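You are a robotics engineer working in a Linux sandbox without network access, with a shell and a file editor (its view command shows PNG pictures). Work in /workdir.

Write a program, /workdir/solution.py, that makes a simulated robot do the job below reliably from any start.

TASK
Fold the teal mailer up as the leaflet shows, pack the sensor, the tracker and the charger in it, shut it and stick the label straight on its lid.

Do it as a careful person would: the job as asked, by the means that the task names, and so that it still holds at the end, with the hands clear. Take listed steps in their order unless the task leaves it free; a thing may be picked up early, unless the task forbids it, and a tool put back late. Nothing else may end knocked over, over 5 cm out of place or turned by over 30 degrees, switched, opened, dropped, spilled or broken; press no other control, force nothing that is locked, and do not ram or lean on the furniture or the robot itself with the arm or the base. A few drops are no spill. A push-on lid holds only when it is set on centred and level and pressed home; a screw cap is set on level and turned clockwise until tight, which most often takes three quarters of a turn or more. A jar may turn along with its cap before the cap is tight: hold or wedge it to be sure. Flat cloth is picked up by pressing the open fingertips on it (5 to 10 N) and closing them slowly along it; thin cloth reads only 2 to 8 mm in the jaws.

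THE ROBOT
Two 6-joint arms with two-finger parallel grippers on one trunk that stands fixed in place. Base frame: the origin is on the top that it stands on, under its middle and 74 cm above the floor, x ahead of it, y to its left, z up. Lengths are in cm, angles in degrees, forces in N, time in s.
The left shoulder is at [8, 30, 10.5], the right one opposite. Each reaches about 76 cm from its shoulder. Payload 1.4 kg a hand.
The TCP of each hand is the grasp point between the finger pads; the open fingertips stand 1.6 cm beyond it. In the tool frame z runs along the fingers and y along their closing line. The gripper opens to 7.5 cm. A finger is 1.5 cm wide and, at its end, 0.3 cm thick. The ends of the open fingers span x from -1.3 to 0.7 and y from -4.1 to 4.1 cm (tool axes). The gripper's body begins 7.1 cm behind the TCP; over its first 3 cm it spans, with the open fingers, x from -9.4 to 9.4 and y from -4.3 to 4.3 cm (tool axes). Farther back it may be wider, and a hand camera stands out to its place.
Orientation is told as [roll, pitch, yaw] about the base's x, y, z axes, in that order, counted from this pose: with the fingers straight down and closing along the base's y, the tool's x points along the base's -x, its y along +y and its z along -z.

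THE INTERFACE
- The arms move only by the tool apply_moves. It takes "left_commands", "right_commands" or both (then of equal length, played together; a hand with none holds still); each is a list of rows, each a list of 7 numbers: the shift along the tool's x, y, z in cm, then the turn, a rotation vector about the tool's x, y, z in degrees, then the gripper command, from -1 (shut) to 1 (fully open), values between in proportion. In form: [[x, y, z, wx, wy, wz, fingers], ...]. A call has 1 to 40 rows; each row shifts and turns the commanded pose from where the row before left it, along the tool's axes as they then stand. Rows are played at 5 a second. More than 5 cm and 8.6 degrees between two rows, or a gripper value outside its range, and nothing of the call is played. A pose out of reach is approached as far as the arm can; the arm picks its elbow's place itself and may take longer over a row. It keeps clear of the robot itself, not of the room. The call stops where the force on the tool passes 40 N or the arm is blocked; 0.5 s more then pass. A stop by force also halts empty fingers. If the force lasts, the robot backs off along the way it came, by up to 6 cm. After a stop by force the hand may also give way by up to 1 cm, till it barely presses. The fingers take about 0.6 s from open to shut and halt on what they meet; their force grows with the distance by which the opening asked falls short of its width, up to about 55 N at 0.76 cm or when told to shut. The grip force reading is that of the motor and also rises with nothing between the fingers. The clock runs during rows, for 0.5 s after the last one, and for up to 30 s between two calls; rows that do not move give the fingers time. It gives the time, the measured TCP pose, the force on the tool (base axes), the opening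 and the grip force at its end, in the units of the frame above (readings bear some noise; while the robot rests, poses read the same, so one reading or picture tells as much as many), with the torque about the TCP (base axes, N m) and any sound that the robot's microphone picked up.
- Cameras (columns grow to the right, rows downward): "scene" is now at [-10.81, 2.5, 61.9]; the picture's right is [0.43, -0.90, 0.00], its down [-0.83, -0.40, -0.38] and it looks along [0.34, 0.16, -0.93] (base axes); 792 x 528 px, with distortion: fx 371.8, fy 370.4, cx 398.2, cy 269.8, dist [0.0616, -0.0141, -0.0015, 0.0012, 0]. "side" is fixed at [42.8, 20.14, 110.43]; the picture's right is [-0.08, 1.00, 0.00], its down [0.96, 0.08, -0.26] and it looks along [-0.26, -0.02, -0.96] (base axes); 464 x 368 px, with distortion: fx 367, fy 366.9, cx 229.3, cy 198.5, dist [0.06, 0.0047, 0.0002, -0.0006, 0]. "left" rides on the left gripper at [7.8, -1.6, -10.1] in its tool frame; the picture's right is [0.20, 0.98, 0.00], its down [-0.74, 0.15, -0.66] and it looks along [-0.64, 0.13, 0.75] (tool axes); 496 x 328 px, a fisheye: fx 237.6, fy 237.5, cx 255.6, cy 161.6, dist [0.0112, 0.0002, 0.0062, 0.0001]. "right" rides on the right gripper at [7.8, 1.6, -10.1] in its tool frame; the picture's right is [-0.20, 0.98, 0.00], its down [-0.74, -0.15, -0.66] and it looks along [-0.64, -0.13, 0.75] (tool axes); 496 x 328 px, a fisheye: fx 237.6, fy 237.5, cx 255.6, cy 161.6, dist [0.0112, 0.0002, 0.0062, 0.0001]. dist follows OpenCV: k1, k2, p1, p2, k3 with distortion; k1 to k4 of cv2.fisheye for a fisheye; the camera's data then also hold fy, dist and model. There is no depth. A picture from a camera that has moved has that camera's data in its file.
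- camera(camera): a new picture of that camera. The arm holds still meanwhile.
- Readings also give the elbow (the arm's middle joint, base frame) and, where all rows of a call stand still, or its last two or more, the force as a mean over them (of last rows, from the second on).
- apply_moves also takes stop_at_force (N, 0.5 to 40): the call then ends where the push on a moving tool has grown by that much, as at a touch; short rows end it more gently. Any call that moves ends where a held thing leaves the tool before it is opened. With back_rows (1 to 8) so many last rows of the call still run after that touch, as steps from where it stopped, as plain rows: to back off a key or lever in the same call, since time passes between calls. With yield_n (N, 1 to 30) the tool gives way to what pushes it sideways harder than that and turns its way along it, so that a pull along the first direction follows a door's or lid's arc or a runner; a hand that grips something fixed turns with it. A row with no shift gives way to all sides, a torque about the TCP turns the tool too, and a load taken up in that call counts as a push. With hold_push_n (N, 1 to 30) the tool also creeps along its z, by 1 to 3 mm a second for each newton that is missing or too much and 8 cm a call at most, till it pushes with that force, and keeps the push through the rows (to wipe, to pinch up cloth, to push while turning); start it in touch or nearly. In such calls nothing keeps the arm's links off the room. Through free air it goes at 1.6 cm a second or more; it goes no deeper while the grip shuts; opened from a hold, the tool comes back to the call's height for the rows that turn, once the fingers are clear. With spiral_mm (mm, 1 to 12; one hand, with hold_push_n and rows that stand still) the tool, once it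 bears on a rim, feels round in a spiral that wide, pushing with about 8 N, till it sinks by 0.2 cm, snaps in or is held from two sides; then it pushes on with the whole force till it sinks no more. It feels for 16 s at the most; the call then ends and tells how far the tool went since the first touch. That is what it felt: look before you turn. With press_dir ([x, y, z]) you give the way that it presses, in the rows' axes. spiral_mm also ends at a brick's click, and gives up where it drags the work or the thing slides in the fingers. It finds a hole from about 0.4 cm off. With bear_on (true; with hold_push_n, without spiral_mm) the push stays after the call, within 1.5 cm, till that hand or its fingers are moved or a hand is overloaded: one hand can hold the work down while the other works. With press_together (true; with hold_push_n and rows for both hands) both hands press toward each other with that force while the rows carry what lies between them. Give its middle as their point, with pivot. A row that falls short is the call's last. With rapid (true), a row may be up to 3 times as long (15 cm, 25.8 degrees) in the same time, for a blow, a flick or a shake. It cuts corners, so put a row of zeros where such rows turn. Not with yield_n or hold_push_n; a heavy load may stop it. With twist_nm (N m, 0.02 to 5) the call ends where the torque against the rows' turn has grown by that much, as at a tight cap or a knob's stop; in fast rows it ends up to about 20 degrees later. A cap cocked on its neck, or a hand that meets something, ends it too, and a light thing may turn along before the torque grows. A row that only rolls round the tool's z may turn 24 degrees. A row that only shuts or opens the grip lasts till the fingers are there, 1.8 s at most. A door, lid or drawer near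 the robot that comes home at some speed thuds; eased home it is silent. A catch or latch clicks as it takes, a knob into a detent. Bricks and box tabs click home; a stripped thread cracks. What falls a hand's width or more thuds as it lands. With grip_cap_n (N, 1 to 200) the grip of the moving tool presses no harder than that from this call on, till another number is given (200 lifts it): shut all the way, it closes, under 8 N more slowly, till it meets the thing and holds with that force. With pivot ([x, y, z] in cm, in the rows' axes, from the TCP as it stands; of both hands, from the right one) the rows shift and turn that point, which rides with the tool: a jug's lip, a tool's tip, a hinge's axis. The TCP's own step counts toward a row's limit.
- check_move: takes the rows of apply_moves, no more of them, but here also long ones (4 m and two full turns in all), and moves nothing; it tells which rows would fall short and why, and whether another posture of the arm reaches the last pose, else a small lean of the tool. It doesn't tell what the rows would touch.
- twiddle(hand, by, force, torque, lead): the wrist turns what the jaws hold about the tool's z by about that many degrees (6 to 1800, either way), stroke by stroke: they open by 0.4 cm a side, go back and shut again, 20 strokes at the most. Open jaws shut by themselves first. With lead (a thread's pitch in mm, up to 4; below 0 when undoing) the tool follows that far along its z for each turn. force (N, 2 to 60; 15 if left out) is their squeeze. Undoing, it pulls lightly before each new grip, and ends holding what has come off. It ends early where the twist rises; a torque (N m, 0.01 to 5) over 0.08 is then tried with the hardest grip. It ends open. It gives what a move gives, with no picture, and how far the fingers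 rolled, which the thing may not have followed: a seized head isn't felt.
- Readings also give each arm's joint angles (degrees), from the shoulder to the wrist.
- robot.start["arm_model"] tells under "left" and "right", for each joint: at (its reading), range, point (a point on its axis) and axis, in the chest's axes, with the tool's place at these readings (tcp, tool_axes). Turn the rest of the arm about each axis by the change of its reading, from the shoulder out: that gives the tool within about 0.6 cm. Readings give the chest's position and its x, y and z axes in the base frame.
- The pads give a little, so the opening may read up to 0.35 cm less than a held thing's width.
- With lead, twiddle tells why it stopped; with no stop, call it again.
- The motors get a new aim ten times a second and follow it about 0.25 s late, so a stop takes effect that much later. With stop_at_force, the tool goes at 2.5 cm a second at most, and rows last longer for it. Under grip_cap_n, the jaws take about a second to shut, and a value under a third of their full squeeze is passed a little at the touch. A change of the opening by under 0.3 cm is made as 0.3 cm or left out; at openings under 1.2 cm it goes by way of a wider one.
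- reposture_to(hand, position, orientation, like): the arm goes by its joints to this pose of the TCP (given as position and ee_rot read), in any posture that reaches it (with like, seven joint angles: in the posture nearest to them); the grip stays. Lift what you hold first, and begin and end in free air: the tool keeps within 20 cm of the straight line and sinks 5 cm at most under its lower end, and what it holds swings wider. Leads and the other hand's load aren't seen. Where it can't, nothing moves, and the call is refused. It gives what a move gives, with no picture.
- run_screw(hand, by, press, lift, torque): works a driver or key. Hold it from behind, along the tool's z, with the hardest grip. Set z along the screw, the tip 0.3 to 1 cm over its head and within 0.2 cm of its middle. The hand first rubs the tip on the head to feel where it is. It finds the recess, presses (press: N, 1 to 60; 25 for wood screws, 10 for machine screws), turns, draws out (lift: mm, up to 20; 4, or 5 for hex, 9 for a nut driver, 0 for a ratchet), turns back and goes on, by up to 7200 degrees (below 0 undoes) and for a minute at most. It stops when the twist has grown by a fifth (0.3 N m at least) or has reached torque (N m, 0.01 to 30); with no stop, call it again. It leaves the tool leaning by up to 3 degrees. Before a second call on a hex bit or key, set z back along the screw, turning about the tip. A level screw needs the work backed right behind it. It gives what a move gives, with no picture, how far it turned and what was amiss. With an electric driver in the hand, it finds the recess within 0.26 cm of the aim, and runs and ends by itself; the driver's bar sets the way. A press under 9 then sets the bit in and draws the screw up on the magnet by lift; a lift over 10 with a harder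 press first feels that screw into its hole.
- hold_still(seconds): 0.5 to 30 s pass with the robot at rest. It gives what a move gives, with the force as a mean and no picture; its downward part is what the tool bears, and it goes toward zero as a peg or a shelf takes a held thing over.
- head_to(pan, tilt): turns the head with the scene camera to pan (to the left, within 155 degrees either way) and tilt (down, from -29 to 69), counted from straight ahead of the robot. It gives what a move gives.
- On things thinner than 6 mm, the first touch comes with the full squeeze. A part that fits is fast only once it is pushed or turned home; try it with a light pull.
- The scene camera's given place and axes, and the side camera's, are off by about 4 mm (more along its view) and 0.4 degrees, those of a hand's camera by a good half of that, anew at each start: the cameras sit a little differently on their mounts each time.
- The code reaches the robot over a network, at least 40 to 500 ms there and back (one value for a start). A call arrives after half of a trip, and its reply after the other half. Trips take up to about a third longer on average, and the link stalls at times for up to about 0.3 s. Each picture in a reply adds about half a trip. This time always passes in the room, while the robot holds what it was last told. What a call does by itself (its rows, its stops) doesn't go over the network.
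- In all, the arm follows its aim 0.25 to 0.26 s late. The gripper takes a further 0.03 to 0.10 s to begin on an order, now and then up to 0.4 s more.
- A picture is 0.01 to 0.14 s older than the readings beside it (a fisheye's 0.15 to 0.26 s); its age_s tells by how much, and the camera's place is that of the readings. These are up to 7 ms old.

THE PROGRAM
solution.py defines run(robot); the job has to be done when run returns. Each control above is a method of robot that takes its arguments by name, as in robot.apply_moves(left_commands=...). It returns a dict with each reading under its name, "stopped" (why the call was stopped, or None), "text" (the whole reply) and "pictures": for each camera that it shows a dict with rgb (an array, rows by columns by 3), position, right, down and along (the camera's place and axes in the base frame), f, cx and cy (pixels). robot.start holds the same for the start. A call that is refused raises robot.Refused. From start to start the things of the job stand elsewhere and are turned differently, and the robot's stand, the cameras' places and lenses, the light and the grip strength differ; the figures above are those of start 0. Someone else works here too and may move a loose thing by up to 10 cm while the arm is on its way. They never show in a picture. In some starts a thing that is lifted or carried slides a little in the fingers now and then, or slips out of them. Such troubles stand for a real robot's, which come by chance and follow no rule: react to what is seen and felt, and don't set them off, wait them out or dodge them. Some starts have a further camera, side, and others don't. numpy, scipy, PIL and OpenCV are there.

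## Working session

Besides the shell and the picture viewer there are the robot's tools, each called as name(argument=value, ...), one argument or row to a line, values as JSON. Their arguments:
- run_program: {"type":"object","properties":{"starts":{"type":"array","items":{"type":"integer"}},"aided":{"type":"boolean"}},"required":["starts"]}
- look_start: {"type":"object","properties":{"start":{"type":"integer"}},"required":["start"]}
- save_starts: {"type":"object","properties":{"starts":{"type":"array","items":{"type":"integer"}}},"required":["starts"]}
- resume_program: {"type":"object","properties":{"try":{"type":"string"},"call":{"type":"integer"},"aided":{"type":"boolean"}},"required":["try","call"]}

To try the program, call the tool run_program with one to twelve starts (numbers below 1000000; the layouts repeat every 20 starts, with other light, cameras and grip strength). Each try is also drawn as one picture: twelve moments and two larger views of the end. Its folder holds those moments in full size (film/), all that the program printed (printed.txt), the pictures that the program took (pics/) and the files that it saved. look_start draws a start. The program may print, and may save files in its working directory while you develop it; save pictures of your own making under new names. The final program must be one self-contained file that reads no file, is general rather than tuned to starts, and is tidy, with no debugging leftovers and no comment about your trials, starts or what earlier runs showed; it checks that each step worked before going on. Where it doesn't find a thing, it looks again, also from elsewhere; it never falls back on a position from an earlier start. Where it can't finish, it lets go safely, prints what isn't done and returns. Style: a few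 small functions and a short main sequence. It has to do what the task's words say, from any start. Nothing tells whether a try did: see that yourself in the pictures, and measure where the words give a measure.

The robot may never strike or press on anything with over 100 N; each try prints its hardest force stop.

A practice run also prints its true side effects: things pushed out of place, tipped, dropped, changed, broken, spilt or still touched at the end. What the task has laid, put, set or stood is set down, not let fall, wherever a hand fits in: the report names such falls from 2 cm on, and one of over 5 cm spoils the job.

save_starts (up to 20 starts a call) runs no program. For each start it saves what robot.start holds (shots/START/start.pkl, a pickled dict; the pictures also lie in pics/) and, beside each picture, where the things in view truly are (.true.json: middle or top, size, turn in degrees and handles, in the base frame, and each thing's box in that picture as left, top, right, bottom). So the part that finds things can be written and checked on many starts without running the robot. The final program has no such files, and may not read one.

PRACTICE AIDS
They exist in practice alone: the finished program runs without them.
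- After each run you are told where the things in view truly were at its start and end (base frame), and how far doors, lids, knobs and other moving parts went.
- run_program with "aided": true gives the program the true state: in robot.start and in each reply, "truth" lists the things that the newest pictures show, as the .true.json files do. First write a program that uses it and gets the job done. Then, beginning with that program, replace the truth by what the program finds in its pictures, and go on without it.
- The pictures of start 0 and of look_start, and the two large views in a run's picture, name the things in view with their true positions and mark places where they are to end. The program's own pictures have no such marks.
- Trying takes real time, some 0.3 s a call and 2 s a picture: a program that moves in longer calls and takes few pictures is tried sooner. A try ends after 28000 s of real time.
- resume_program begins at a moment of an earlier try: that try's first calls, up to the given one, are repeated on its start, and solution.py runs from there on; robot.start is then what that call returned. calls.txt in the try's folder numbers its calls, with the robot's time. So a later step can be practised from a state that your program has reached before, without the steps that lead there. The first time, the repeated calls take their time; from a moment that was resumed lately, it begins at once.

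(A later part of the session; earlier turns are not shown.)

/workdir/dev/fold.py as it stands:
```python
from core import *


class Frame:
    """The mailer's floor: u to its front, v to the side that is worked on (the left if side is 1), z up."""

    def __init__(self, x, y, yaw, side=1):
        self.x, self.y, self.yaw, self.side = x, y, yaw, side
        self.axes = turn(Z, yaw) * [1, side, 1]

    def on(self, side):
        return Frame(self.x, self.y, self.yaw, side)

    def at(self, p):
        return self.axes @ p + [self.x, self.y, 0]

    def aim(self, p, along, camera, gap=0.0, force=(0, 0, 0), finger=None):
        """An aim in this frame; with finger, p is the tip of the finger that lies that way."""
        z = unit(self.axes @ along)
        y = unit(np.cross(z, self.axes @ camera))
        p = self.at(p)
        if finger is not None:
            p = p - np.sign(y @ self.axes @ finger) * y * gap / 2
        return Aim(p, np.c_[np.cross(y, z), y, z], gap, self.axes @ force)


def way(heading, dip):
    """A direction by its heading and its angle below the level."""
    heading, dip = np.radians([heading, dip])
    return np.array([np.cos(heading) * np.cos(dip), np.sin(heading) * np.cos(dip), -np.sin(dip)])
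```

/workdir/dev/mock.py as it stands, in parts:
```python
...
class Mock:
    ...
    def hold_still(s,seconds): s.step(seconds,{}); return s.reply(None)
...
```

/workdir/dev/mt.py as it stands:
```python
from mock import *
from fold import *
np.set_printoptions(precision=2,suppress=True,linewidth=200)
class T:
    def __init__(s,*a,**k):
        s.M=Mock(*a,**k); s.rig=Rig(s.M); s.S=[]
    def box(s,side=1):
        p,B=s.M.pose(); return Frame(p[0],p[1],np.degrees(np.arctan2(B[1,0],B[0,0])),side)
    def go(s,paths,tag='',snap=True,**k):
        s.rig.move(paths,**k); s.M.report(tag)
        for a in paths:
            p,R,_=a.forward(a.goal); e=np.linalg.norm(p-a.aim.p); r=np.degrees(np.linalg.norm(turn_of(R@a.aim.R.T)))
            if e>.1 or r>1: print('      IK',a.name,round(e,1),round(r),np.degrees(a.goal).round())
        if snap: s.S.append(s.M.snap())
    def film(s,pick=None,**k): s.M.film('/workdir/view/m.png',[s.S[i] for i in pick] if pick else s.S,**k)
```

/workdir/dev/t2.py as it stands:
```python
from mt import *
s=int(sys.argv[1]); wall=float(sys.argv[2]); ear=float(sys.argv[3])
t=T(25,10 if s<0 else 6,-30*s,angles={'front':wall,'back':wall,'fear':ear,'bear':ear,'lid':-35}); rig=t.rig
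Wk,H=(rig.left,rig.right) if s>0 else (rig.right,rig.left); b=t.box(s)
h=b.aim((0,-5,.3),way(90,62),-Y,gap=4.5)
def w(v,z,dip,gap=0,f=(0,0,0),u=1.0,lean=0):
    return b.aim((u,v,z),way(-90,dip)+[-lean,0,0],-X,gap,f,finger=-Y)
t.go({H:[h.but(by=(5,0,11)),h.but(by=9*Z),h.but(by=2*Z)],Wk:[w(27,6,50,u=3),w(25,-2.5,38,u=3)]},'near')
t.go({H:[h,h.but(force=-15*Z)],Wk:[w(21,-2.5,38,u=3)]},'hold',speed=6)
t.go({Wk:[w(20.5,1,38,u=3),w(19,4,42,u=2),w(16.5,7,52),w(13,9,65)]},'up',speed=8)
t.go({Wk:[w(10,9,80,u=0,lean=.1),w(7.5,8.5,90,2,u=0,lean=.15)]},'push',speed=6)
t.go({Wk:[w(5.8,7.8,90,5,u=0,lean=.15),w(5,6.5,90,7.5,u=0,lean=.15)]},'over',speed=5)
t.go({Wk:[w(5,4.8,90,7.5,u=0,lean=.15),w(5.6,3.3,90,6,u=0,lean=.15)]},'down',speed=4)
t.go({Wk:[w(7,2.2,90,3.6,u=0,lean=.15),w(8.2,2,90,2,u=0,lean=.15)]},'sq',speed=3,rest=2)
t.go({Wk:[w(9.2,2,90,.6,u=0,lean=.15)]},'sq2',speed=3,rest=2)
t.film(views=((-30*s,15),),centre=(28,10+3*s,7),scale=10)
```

View /workdir/view/m.png

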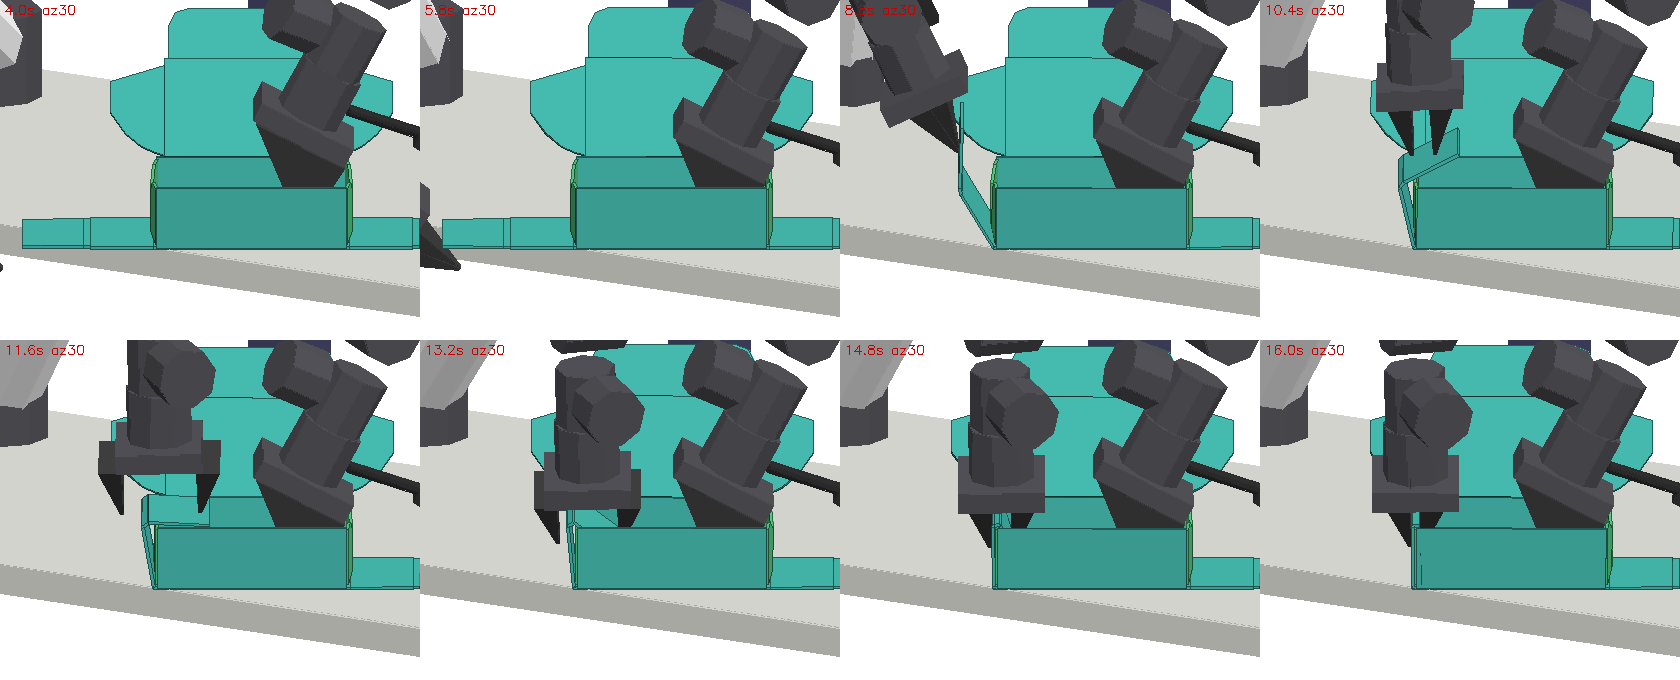

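```bash
cd /workdir/dev; sed -i 's/u=0,lean=.15/u=-.7,lean=0/g; s/u=0,lean=.1)/u=-.3)/; s/^t.film/if len(sys.argv)>4: t.film/' t2.py; for a in "80 85" "80 65" "86 55" "74 75"; do echo $a; python3 t2.py -1 $a | tail -6 | cut -d'|' -f2,3 | sed 's/fear+ [0-9]* bear+ [0-9]*//; s/L.finger.floor:[0-9]*//'; done
```

```text
80 85
 front 80 back 77 lid -38  fear- 85 bear- 85 outer- 60 top- 17 inner- 15 |  R.finger/inner-:2
 front 80 back 77 lid -38  fear- 86 bear- 85 outer- 76 top- 53 inner- 25 |  R.finger/inner-:3
 front 80 back 77 lid -38  fear- 87 bear- 87 outer- 81 top- 54 inner- 48 |  R.finger/inner-:2
 front 80 back 79 lid -38  fear- 96 bear- 106 outer- 91 top- 28 inner- 84 |  R.finger/inner-:10
 front 81 back 80 lid -38  fear- 89 bear- 89 outer- 89 top- 39 inner- 113 |  R.finger/inner-:43 R.finger/outer-:49
 front 82 back 81 lid -38  fear- 89 bear- 89 outer- 89 top- 44 inner- 117 |  R.finger/inner-:52 R.finger/outer-:55
80 65
 front 75 back 72 lid -38  fear- 77 bear- 75 outer- 54 top- 24 inner- 21 |  R.finger/inner-:3
 front 76 back 72 lid -38  fear- 80 bear- 78 outer- 61 top- 57 inner- 38 |  R.finger/inner-:3
 front 79 back 76 lid -38  fear- 68 bear- 65 outer- 33 top- 56 inner- 43 |  R.finger/inner-:2
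 front 81 back 78 lid -38  fear- 78 bear- 78 outer- 12 top- 72 inner- 65 |  R.finger/inner-:8
 front 82 back 79 lid -38  fear- 89 bear- 89 outer- 14 top- 84 inner- 82 |  R.finger/inner-:4 R.finger/bear-:1
 front 83 back 79 lid -38  fear- 88 bear- 88 outer- 13 top- 81 inner- 85 |  R.finger/inner-:4 R.finger/fear-:4 R.finger/bear-:3
86 55
 front 75 back 72 lid -38  fear- 71 bear- 68 outer- 42 top- 45 inner- 22 |  R.finger/inner-:2
 front 84 back 83 lid -37  fear- 58 bear- 55 outer- 15 top- 29 inner- 18 |  R.finger/inner-:2
 front 84 back 83 lid -37  fear- 58 bear- 55 outer- 15 top- 29 inner- 18 | 
 front 84 back 83 lid -38  fear- 56 bear- 55 outer- 13 top- 29 inner- 18 |  R.finger/fear-:5
 front 86 back 83 lid -38  fear- 59 bear- 53 outer- 12 top- 29 inner- 18 |  R.finger/fear-:11 R.finger/bear-:1
 front 84 back 83 lid -38  fear- 57 bear- 55 outer- 14 top- 29 inner- 18 |  R.finger/fear-:11
74 75
 front 73 back 70 lid -38  fear- 78 bear- 76 outer- 59 top- 18 inner- 15 |  R.finger/inner-:2
 front 73 back 68 lid -38  fear- 82 bear- 81 outer- 70 top- 55 inner- 30 |  R.finger/inner-:3 pole/tuck:0
 front 72 back 68 lid -38  fear- 85 bear- 84 outer- 77 top- 45 inner- 57 |  R.finger/inner-:3 pole/tuck:2
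 front 73 back 71 lid -38  fear- 97 bear- 116 outer- 92 top- 25 inner- 78 |  R.finger/inner-:11 pole/tuck:2 R.finger/outer-:5
 front 73 back 70 lid -38  fear- 112 bear- 113 outer- 97 top- -5 inner- 111 |  R.finger/inner-:46 R.finger/outer-:52
 front 72 back 68 lid -38  fear- 99 bear- 99 outer- 93 top- -5 inner- 116 |  R.finger/inner-:49 R.finger/outer-:53 pole/tuck:4
```

```bash
cd /workdir/dev; cat > t3.py <<'E'
from mt import *
t=T(28,10.5,-5,angles={'front':90,'fear':-20}); rig=t.rig; L,R=rig.left,rig.right
b=t.box(1); c=t.box(-1)
g=b.aim((5.65,3,2.5),-Z,Y,gap=4)
def back(a,along,r=4.8,v=8.2,gap=0,f=0,off=.3,cam=None):
    a=np.radians(a); rad=np.array([-np.cos(a),0,np.sin(a)]); tan=np.array([np.sin(a),0,np.cos(a)])
    return c.aim(np.array([-5.65,v,.15])+r*rad-off*tan,along,-rad if cam is None else cam,gap,f*tan,finger=-tan)
sp=back(0,way(-90,22),gap=7.5,off=-.8)
t.go({L:[g.but(by=7*Z),g],R:[sp.but(by=(0,-9,6)),sp.but(by=(0,-8,1.5))]},'near',snap=0)
t.go({L:[g.but(gap=0)]},'pinch',rest=3,snap=0)
t.go({L:[g.but(by=6*Z,gap=0)]},'lift',speed=8)
t.go({R:[sp]},'in',speed=8)
t.go({L:[g.but(gap=0),g]},'down',speed=8)
h=b.aim((2.5,3,.3),way(-90,65)+[-.0,0,0],Y,gap=3)
t.go({L:[g.but(by=5*Z),h.but(by=7*Z),h,h.but(force=-20*Z)]},'hold',speed=8)
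t.go({R:[back(a,way(-90+d,22),gap=7.5,f=f) for a,d,f in((15,0,1),(30,3,1),(45,7,1.5),(60,12,2))]},'60',speed=6)
t.go({R:[back(a,way(-90+d,22),gap=7.5,f=f) for a,d,f in((75,14,2),(90,15,2.5),(105,15,3))]},'105',speed=6)
t.go({R:[back(a,way(-90+d,22),gap=7.5,v=v) for a,d,v in((80,14,8.2),(60,10,8.2),(55,10,16))]},'out',speed=10)
t.go({R:[back(50,way(-60,22),v=14,off=4),back(55,way(-50,22),v=5,off=1.5)]},'in2')
t.go({R:[back(a,way(-90+d,dip),v=4,r=5.2,f=f,off=.4) for a,d,dip,f in((70,42,22,1),(90,45,25,2),(110,50,32,3),(130,55,42,5))]},'130',speed=6)
t.go({R:[back(a,way(-90+d,dip),v=4,r=5.2,f=f,off=.3) for a,d,dip,f in((140,55,48,9),(148,55,50,12))]},'150',speed=3)
t.M.hold_still(8)
t.go({R:[back(a,way(-90+d,dip),v=4,r=5.2,f=f,off=.4) for a,d,dip,f in((130,55,42,2),(110,50,32,1),(90,45,25,0),(70,42,22,0))]},'rel',speed=8)
t.film(views=((-150,25),),centre=(22,6,7),scale=7)
E
python3 t3.py
```

```text
  6.6 near box 28.0 10.5 0.2 rpy -0 0 -5 | front 90 fear+ -20 fear- -20 |
      IK right 0.1 7 [  61.  -46.  174.   -7.   67. -101.]
  8.0 pinch box 28.0 10.5 0.2 rpy 0 0 -5 | front 90 fear+ -20 fear- -20 | L.finger/front:14
  9.4 lift box 28.0 11.0 5.2 rpy 4 -9 -7 | front 80 fear+ -20 fear- -20 | L.finger/front:55
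 11.2 in box 28.1 11.4 5.5 rpy 8 -6 -8 | front 84 fear+ -20 outer+ -2 fear- -20 bear- 12 outer- -2 | L.finger/front:81 R.finger/bear-:8
 12.8 down box 27.9 10.7 0.6 rpy -2 1 -7 | front 90 fear+ -20 outer+ 2 fear- -20 bear- 19 | L.finger/front:72 R.finger/bear-:5 R.finger/wing-:5 R.finger/back:5
 16.4 hold box 27.8 10.7 0.2 rpy -0 0 -7 | front 84 back 9 lid -4 fear+ -20 fear- -20 bear- 23 | R.finger/bear-:2 L.finger/front:1 L.finger/floor:10 R.finger/wing-:1
 19.2 60 box 27.8 10.8 0.2 rpy -0 0 -7 | front 84 back 44 lid -4 fear+ -20 fear- -20 bear- 52 wing- -2 | L.finger/floor:11 L.finger/front:1 R.finger/bear-:5 R.finger/table:0 R.finger/wing-:4 L.sh/wing+:4
      STOP 8 [array([-13., -26.,  33.])]
 21.6 105 box 29.7 11.1 0.4 rpy -1 0 -0 | front 90 back 76 lid -3 fear+ -20 fear- -20 bear- 37 wing- -21 | L.finger/floor:35 L.finger/front:1 R.finger/bear-:53 R.finger/wing-:12 R.cam/table:39 R.finger/back:45
 24.4 out box 29.3 11.7 0.2 rpy 0 -0 -5 | front 90 back 41 lid -3 fear+ -20 fear- -20 bear- 27 wing- -10 | R.cam/table:28 L.finger/floor:8 R.finger/wing-:1 R.finger/bear-:5
      STOP 5 [array([  8., -78.,  39.])]
 26.3 in2 box 29.8 12.2 0.2 rpy 0 -0 -5 | front 90 back 41 lid -3 fear+ -20 fear- -20 bear- 27 wing- -10 | R.cam/table:125 R.finger/wing-:2 R.w2/pole:125
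      STOP 2 [array([ -5., -44.,   3.])]
 27.5 130 box 29.8 12.2 0.2 rpy 0 -0 -5 | front 90 back 41 lid -3 fear+ -20 fear- -20 bear- 27 wing- -10 | R.w2/pole:75 R.cam/table:59
      STOP 1 [array([ -6., -41.,  -2.])]
 28.6 150 box 29.8 12.2 0.2 rpy 0 -0 -5 | front 90 back 41 lid -3 fear+ -20 fear- -20 bear- 27 wing- -10 | R.w2/pole:62 R.cam/table:30
      STOP 1 [array([ -4., -43.,   4.])]
 37.6 rel box 29.8 12.2 0.2 rpy 0 -0 -5 | front 90 back 41 lid -3 fear+ -20 fear- -20 bear- 27 wing- -10 | R.w2/pole:81 R.cam/table:54
```

View /workdir/view/m.png

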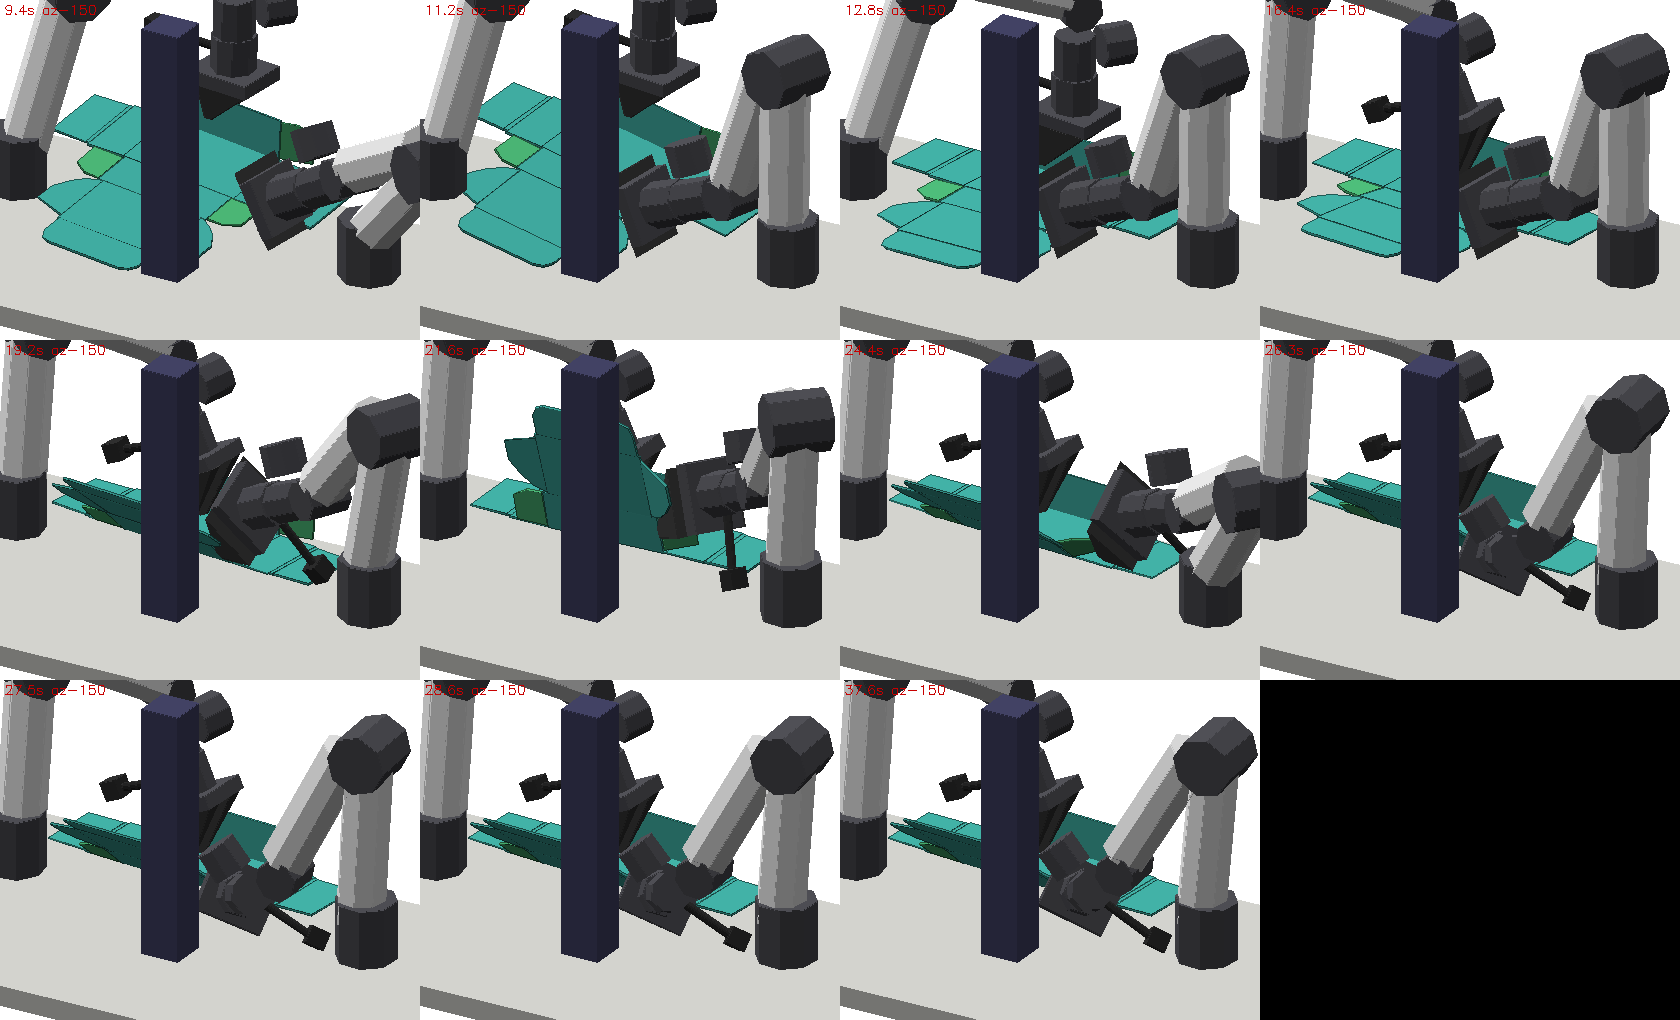

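```bash
cd /workdir/dev
cat > t4.py <<'E'
from mt import *
t=T(26,8,180,angles={'front':90,'fear':-20}); rig=t.rig; L,R=rig.left,rig.right
b=t.box(1)
def wing(th,ph,gap=0,f=0,v=9.4,bend=30,rho=6.3):
    a,p,bd=np.radians([th,th+ph,bend]); r1=np.array([-np.cos(a),0,np.sin(a)]); r2=np.array([-np.cos(p),0,np.sin(p)]); n=np.array([np.sin(p),0,np.cos(p)])
    out=np.cos(bd)*Y+np.sin(bd)*n; tan=np.array([np.sin(a),0,np.cos(a)])
    return b.aim(np.array([-5.65,8.65,.15])+6.3*r1+rho*r2+(v-8.65)*out,-out,-r2,gap,f*tan)
h=b.aim((2.6,0,.3),way(180,68),X,gap=7.5)
g=wing(0,-4,gap=7)
t.go({L:[h.but(by=(0,0,10)),h.but(by=2*Z)],R:[wing(0,-4,7,v=20).but(by=3*Z),wing(0,-4,7,v=18).but(by=-3.5*Z)]},'near')
t.go({L:[h,h.but(force=-20*Z)],R:[g.but(by=-.5*Z)]},'in',speed=8)
t.go({R:[g.but(gap=0)]},'pinch',rest=3)
t.go({R:[wing(th,ph,f=f) for th,ph,f in((15,-10,1),(30,-16,1.5),(45,-24,2),(60,-32,3))]},'60',speed=8)
t.go({R:[wing(th,ph,f=f) for th,ph,f in((75,-38,3.5),(90,-45,4),(105,-52,5),(120,-58,5.5),(133,-64,6))]},'133',speed=8)
t.go({R:[wing(th,ph,f=f) for th,ph,f in((142,-67,10),(150,-70,13))]},'150',speed=4)
t.M.hold_still(8)
t.go({R:[wing(th,ph,f=f) for th,ph,f in((130,-60,3),(110,-50,1.5),(90,-40,0))]},'back',speed=8)
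t.go({R:[wing(90,-40,3),wing(90,-40,3,v=17)]},'rel',speed=8)
t.film(views=((-40,25),),centre=(32,4,7),scale=7)
E
python3 t4.py
```

```text
  3.2 near box 26.0 8.0 0.2 rpy 0 1 180 | front 90 back -4 lid -4 fear+ -20 fear- -20 |
  5.2 in box 26.0 8.0 0.2 rpy 0 0 -180 | front 85 lid -4 fear+ -20 fear- -20 | L.finger/front:1 L.finger/floor:9
  6.6 pinch box 26.5 8.2 0.2 rpy -0 -0 179 | front 80 lid -3 fear+ -20 wing+ 31 fear- -20 | L.finger/floor:194 L.finger/front:3 R.finger/wing+:66
  8.8 60 box 23.9 12.2 0.1 rpy -0 -0 174 | front 90 back 33 lid -2 fear+ -20 wing+ 27 fear- -20 | L.finger/floor:108 R.finger/wing+:91 L.finger/front:6
 11.4 133 box 22.1 15.3 0.2 rpy -0 0 159 | front 90 back 21 lid 51 fear+ -20 wing+ 13 fear- -20 | L.finger/floor:118 R.finger/wing+:78 L.finger/back:26 L.finger/outer+:24 L.finger/bear+:35
 12.8 150 box 22.3 15.3 0.2 rpy -0 -0 155 | front 90 back 6 lid 76 fear+ -20 wing+ 15 fear- -20 | L.finger/bear+:32 R.finger/wing+:64 L.finger/floor:41 R.cam/table:50
 23.0 back box 22.2 15.4 0.2 rpy -0 -0 156 | front 90 back 4 lid 40 fear+ -20 wing+ 8 fear- -20 | R.cam/table:37 L.finger/floor:27 L.finger/bear+:14 R.finger/wing+:57
 24.8 rel box 22.2 15.4 0.2 rpy -0 -0 156 | front 90 back 3 lid 40 fear+ -20 wing+ 8 fear- -20 | L.finger/floor:27 L.finger/bear+:10
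```

View /workdir/view/m.png

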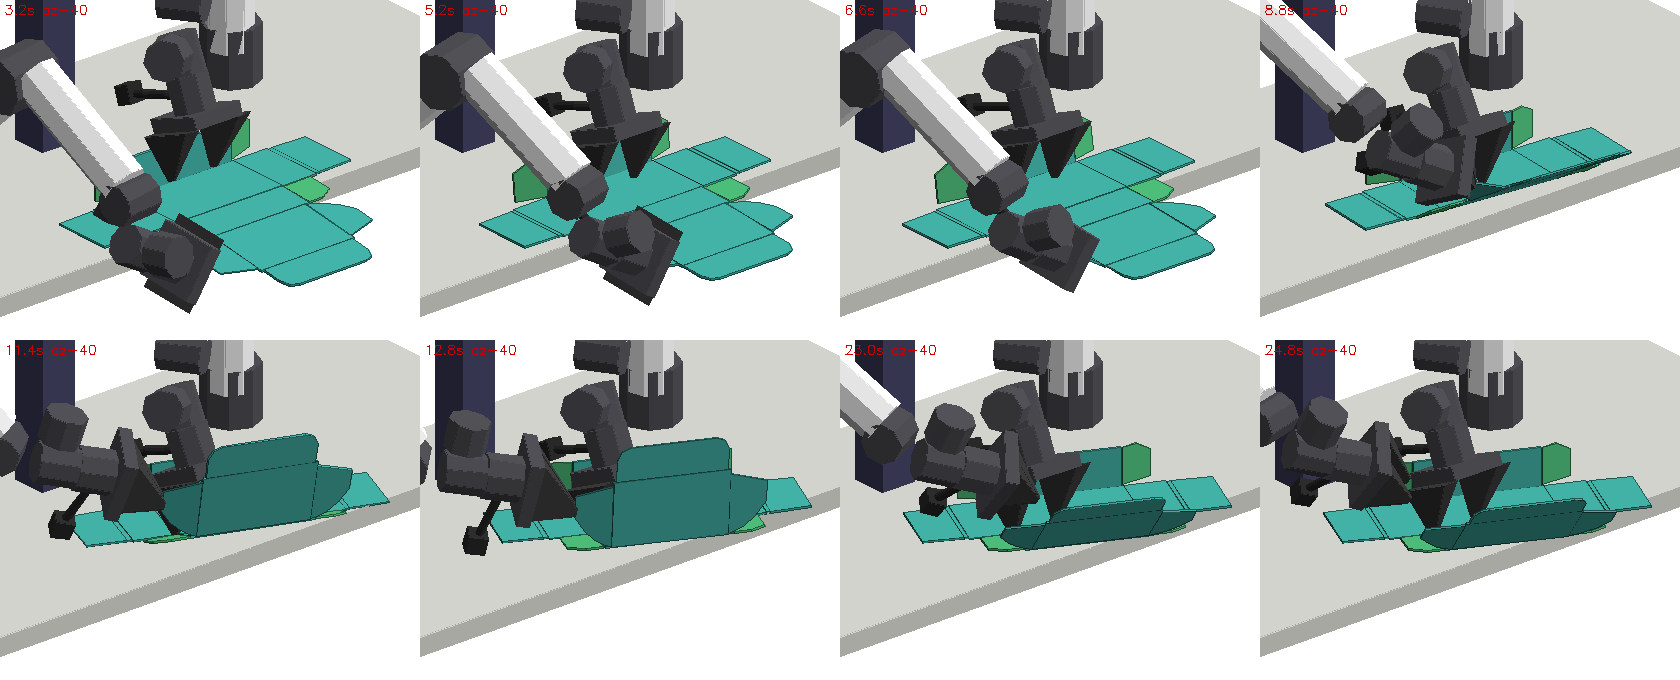

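```bash
cd /workdir; ls -la dev runs | head -80
```

```text
dev:
total 112
drwxr-xr-x 2 agent agent  4096 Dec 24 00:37 .
drwxr-xr-x 8 agent agent  4096 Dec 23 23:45 ..
-rw-r--r-- 1 agent agent 15223 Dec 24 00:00 calib.pkl
-rw-r--r-- 1 agent agent  8062 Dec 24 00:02 core.py
-rw-r--r-- 1 agent agent  1285 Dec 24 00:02 dbg.py
-rw-r--r-- 1 agent agent  3297 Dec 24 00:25 exp.py
-rw-r--r-- 1 agent agent  2444 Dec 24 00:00 flat.py
-rw-r--r-- 1 agent agent  1139 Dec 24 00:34 fold.py
-rw-r--r-- 1 agent agent  1895 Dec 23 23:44 geo.py
-rw-r--r-- 1 agent agent  1677 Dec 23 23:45 kin.py
-rw-r--r-- 1 agent agent  4330 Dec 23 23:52 lib0.py
-rw-r--r-- 1 agent agent 13839 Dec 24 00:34 mock.py
-rw-r--r-- 1 agent agent   846 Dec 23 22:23 montage.py
-rw-r--r-- 1 agent agent   776 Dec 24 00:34 mt.py
-rw-r--r-- 1 agent agent   583 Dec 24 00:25 off.py
-rw-r--r-- 1 agent agent  1071 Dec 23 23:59 sysid.py
-rw-r--r-- 1 agent agent  1381 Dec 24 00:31 t1.py
-rw-r--r-- 1 agent agent  1152 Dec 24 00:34 t2.py
-rw-r--r-- 1 agent agent  1724 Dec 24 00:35 t3.py
-rw-r--r-- 1 agent agent  1293 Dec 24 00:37 t4.py

runs:
total 68
drwxr-xr-x 17 agent agent 4096 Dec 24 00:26 .
drwxr-xr-x  8 agent agent 4096 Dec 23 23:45 ..
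drwxr-xr-x  4 agent agent 4096 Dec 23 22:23 002_start0
drwxr-xr-x  4 agent agent 4096 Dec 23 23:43 003_start11
drwxr-xr-x  4 agent agent 4096 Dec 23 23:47 004_start11
drwxr-xr-x  4 agent agent 4096 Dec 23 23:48 005_start11
drwxr-xr-x  4 agent agent 4096 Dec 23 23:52 006_start11
drwxr-xr-x  4 agent agent 4096 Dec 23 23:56 007_start11
drwxr-xr-x  4 agent agent 4096 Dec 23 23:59 008_start11
drwxr-xr-x  4 agent agent 4096 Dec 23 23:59 008_start14
drwxr-xr-x  4 agent agent 4096 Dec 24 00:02 009_start11
drwxr-xr-x  4 agent agent 4096 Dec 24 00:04 010_start11
drwxr-xr-x  4 agent agent 4096 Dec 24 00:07 011_start11
drwxr-xr-x  4 agent agent 4096 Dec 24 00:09 012_start11
drwxr-xr-x  4 agent agent 4096 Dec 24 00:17 013_start11
drwxr-xr-x  4 agent agent 4096 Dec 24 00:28 014_start11
drwxr-xr-x  4 agent agent 4096 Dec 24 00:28 014_start14
```

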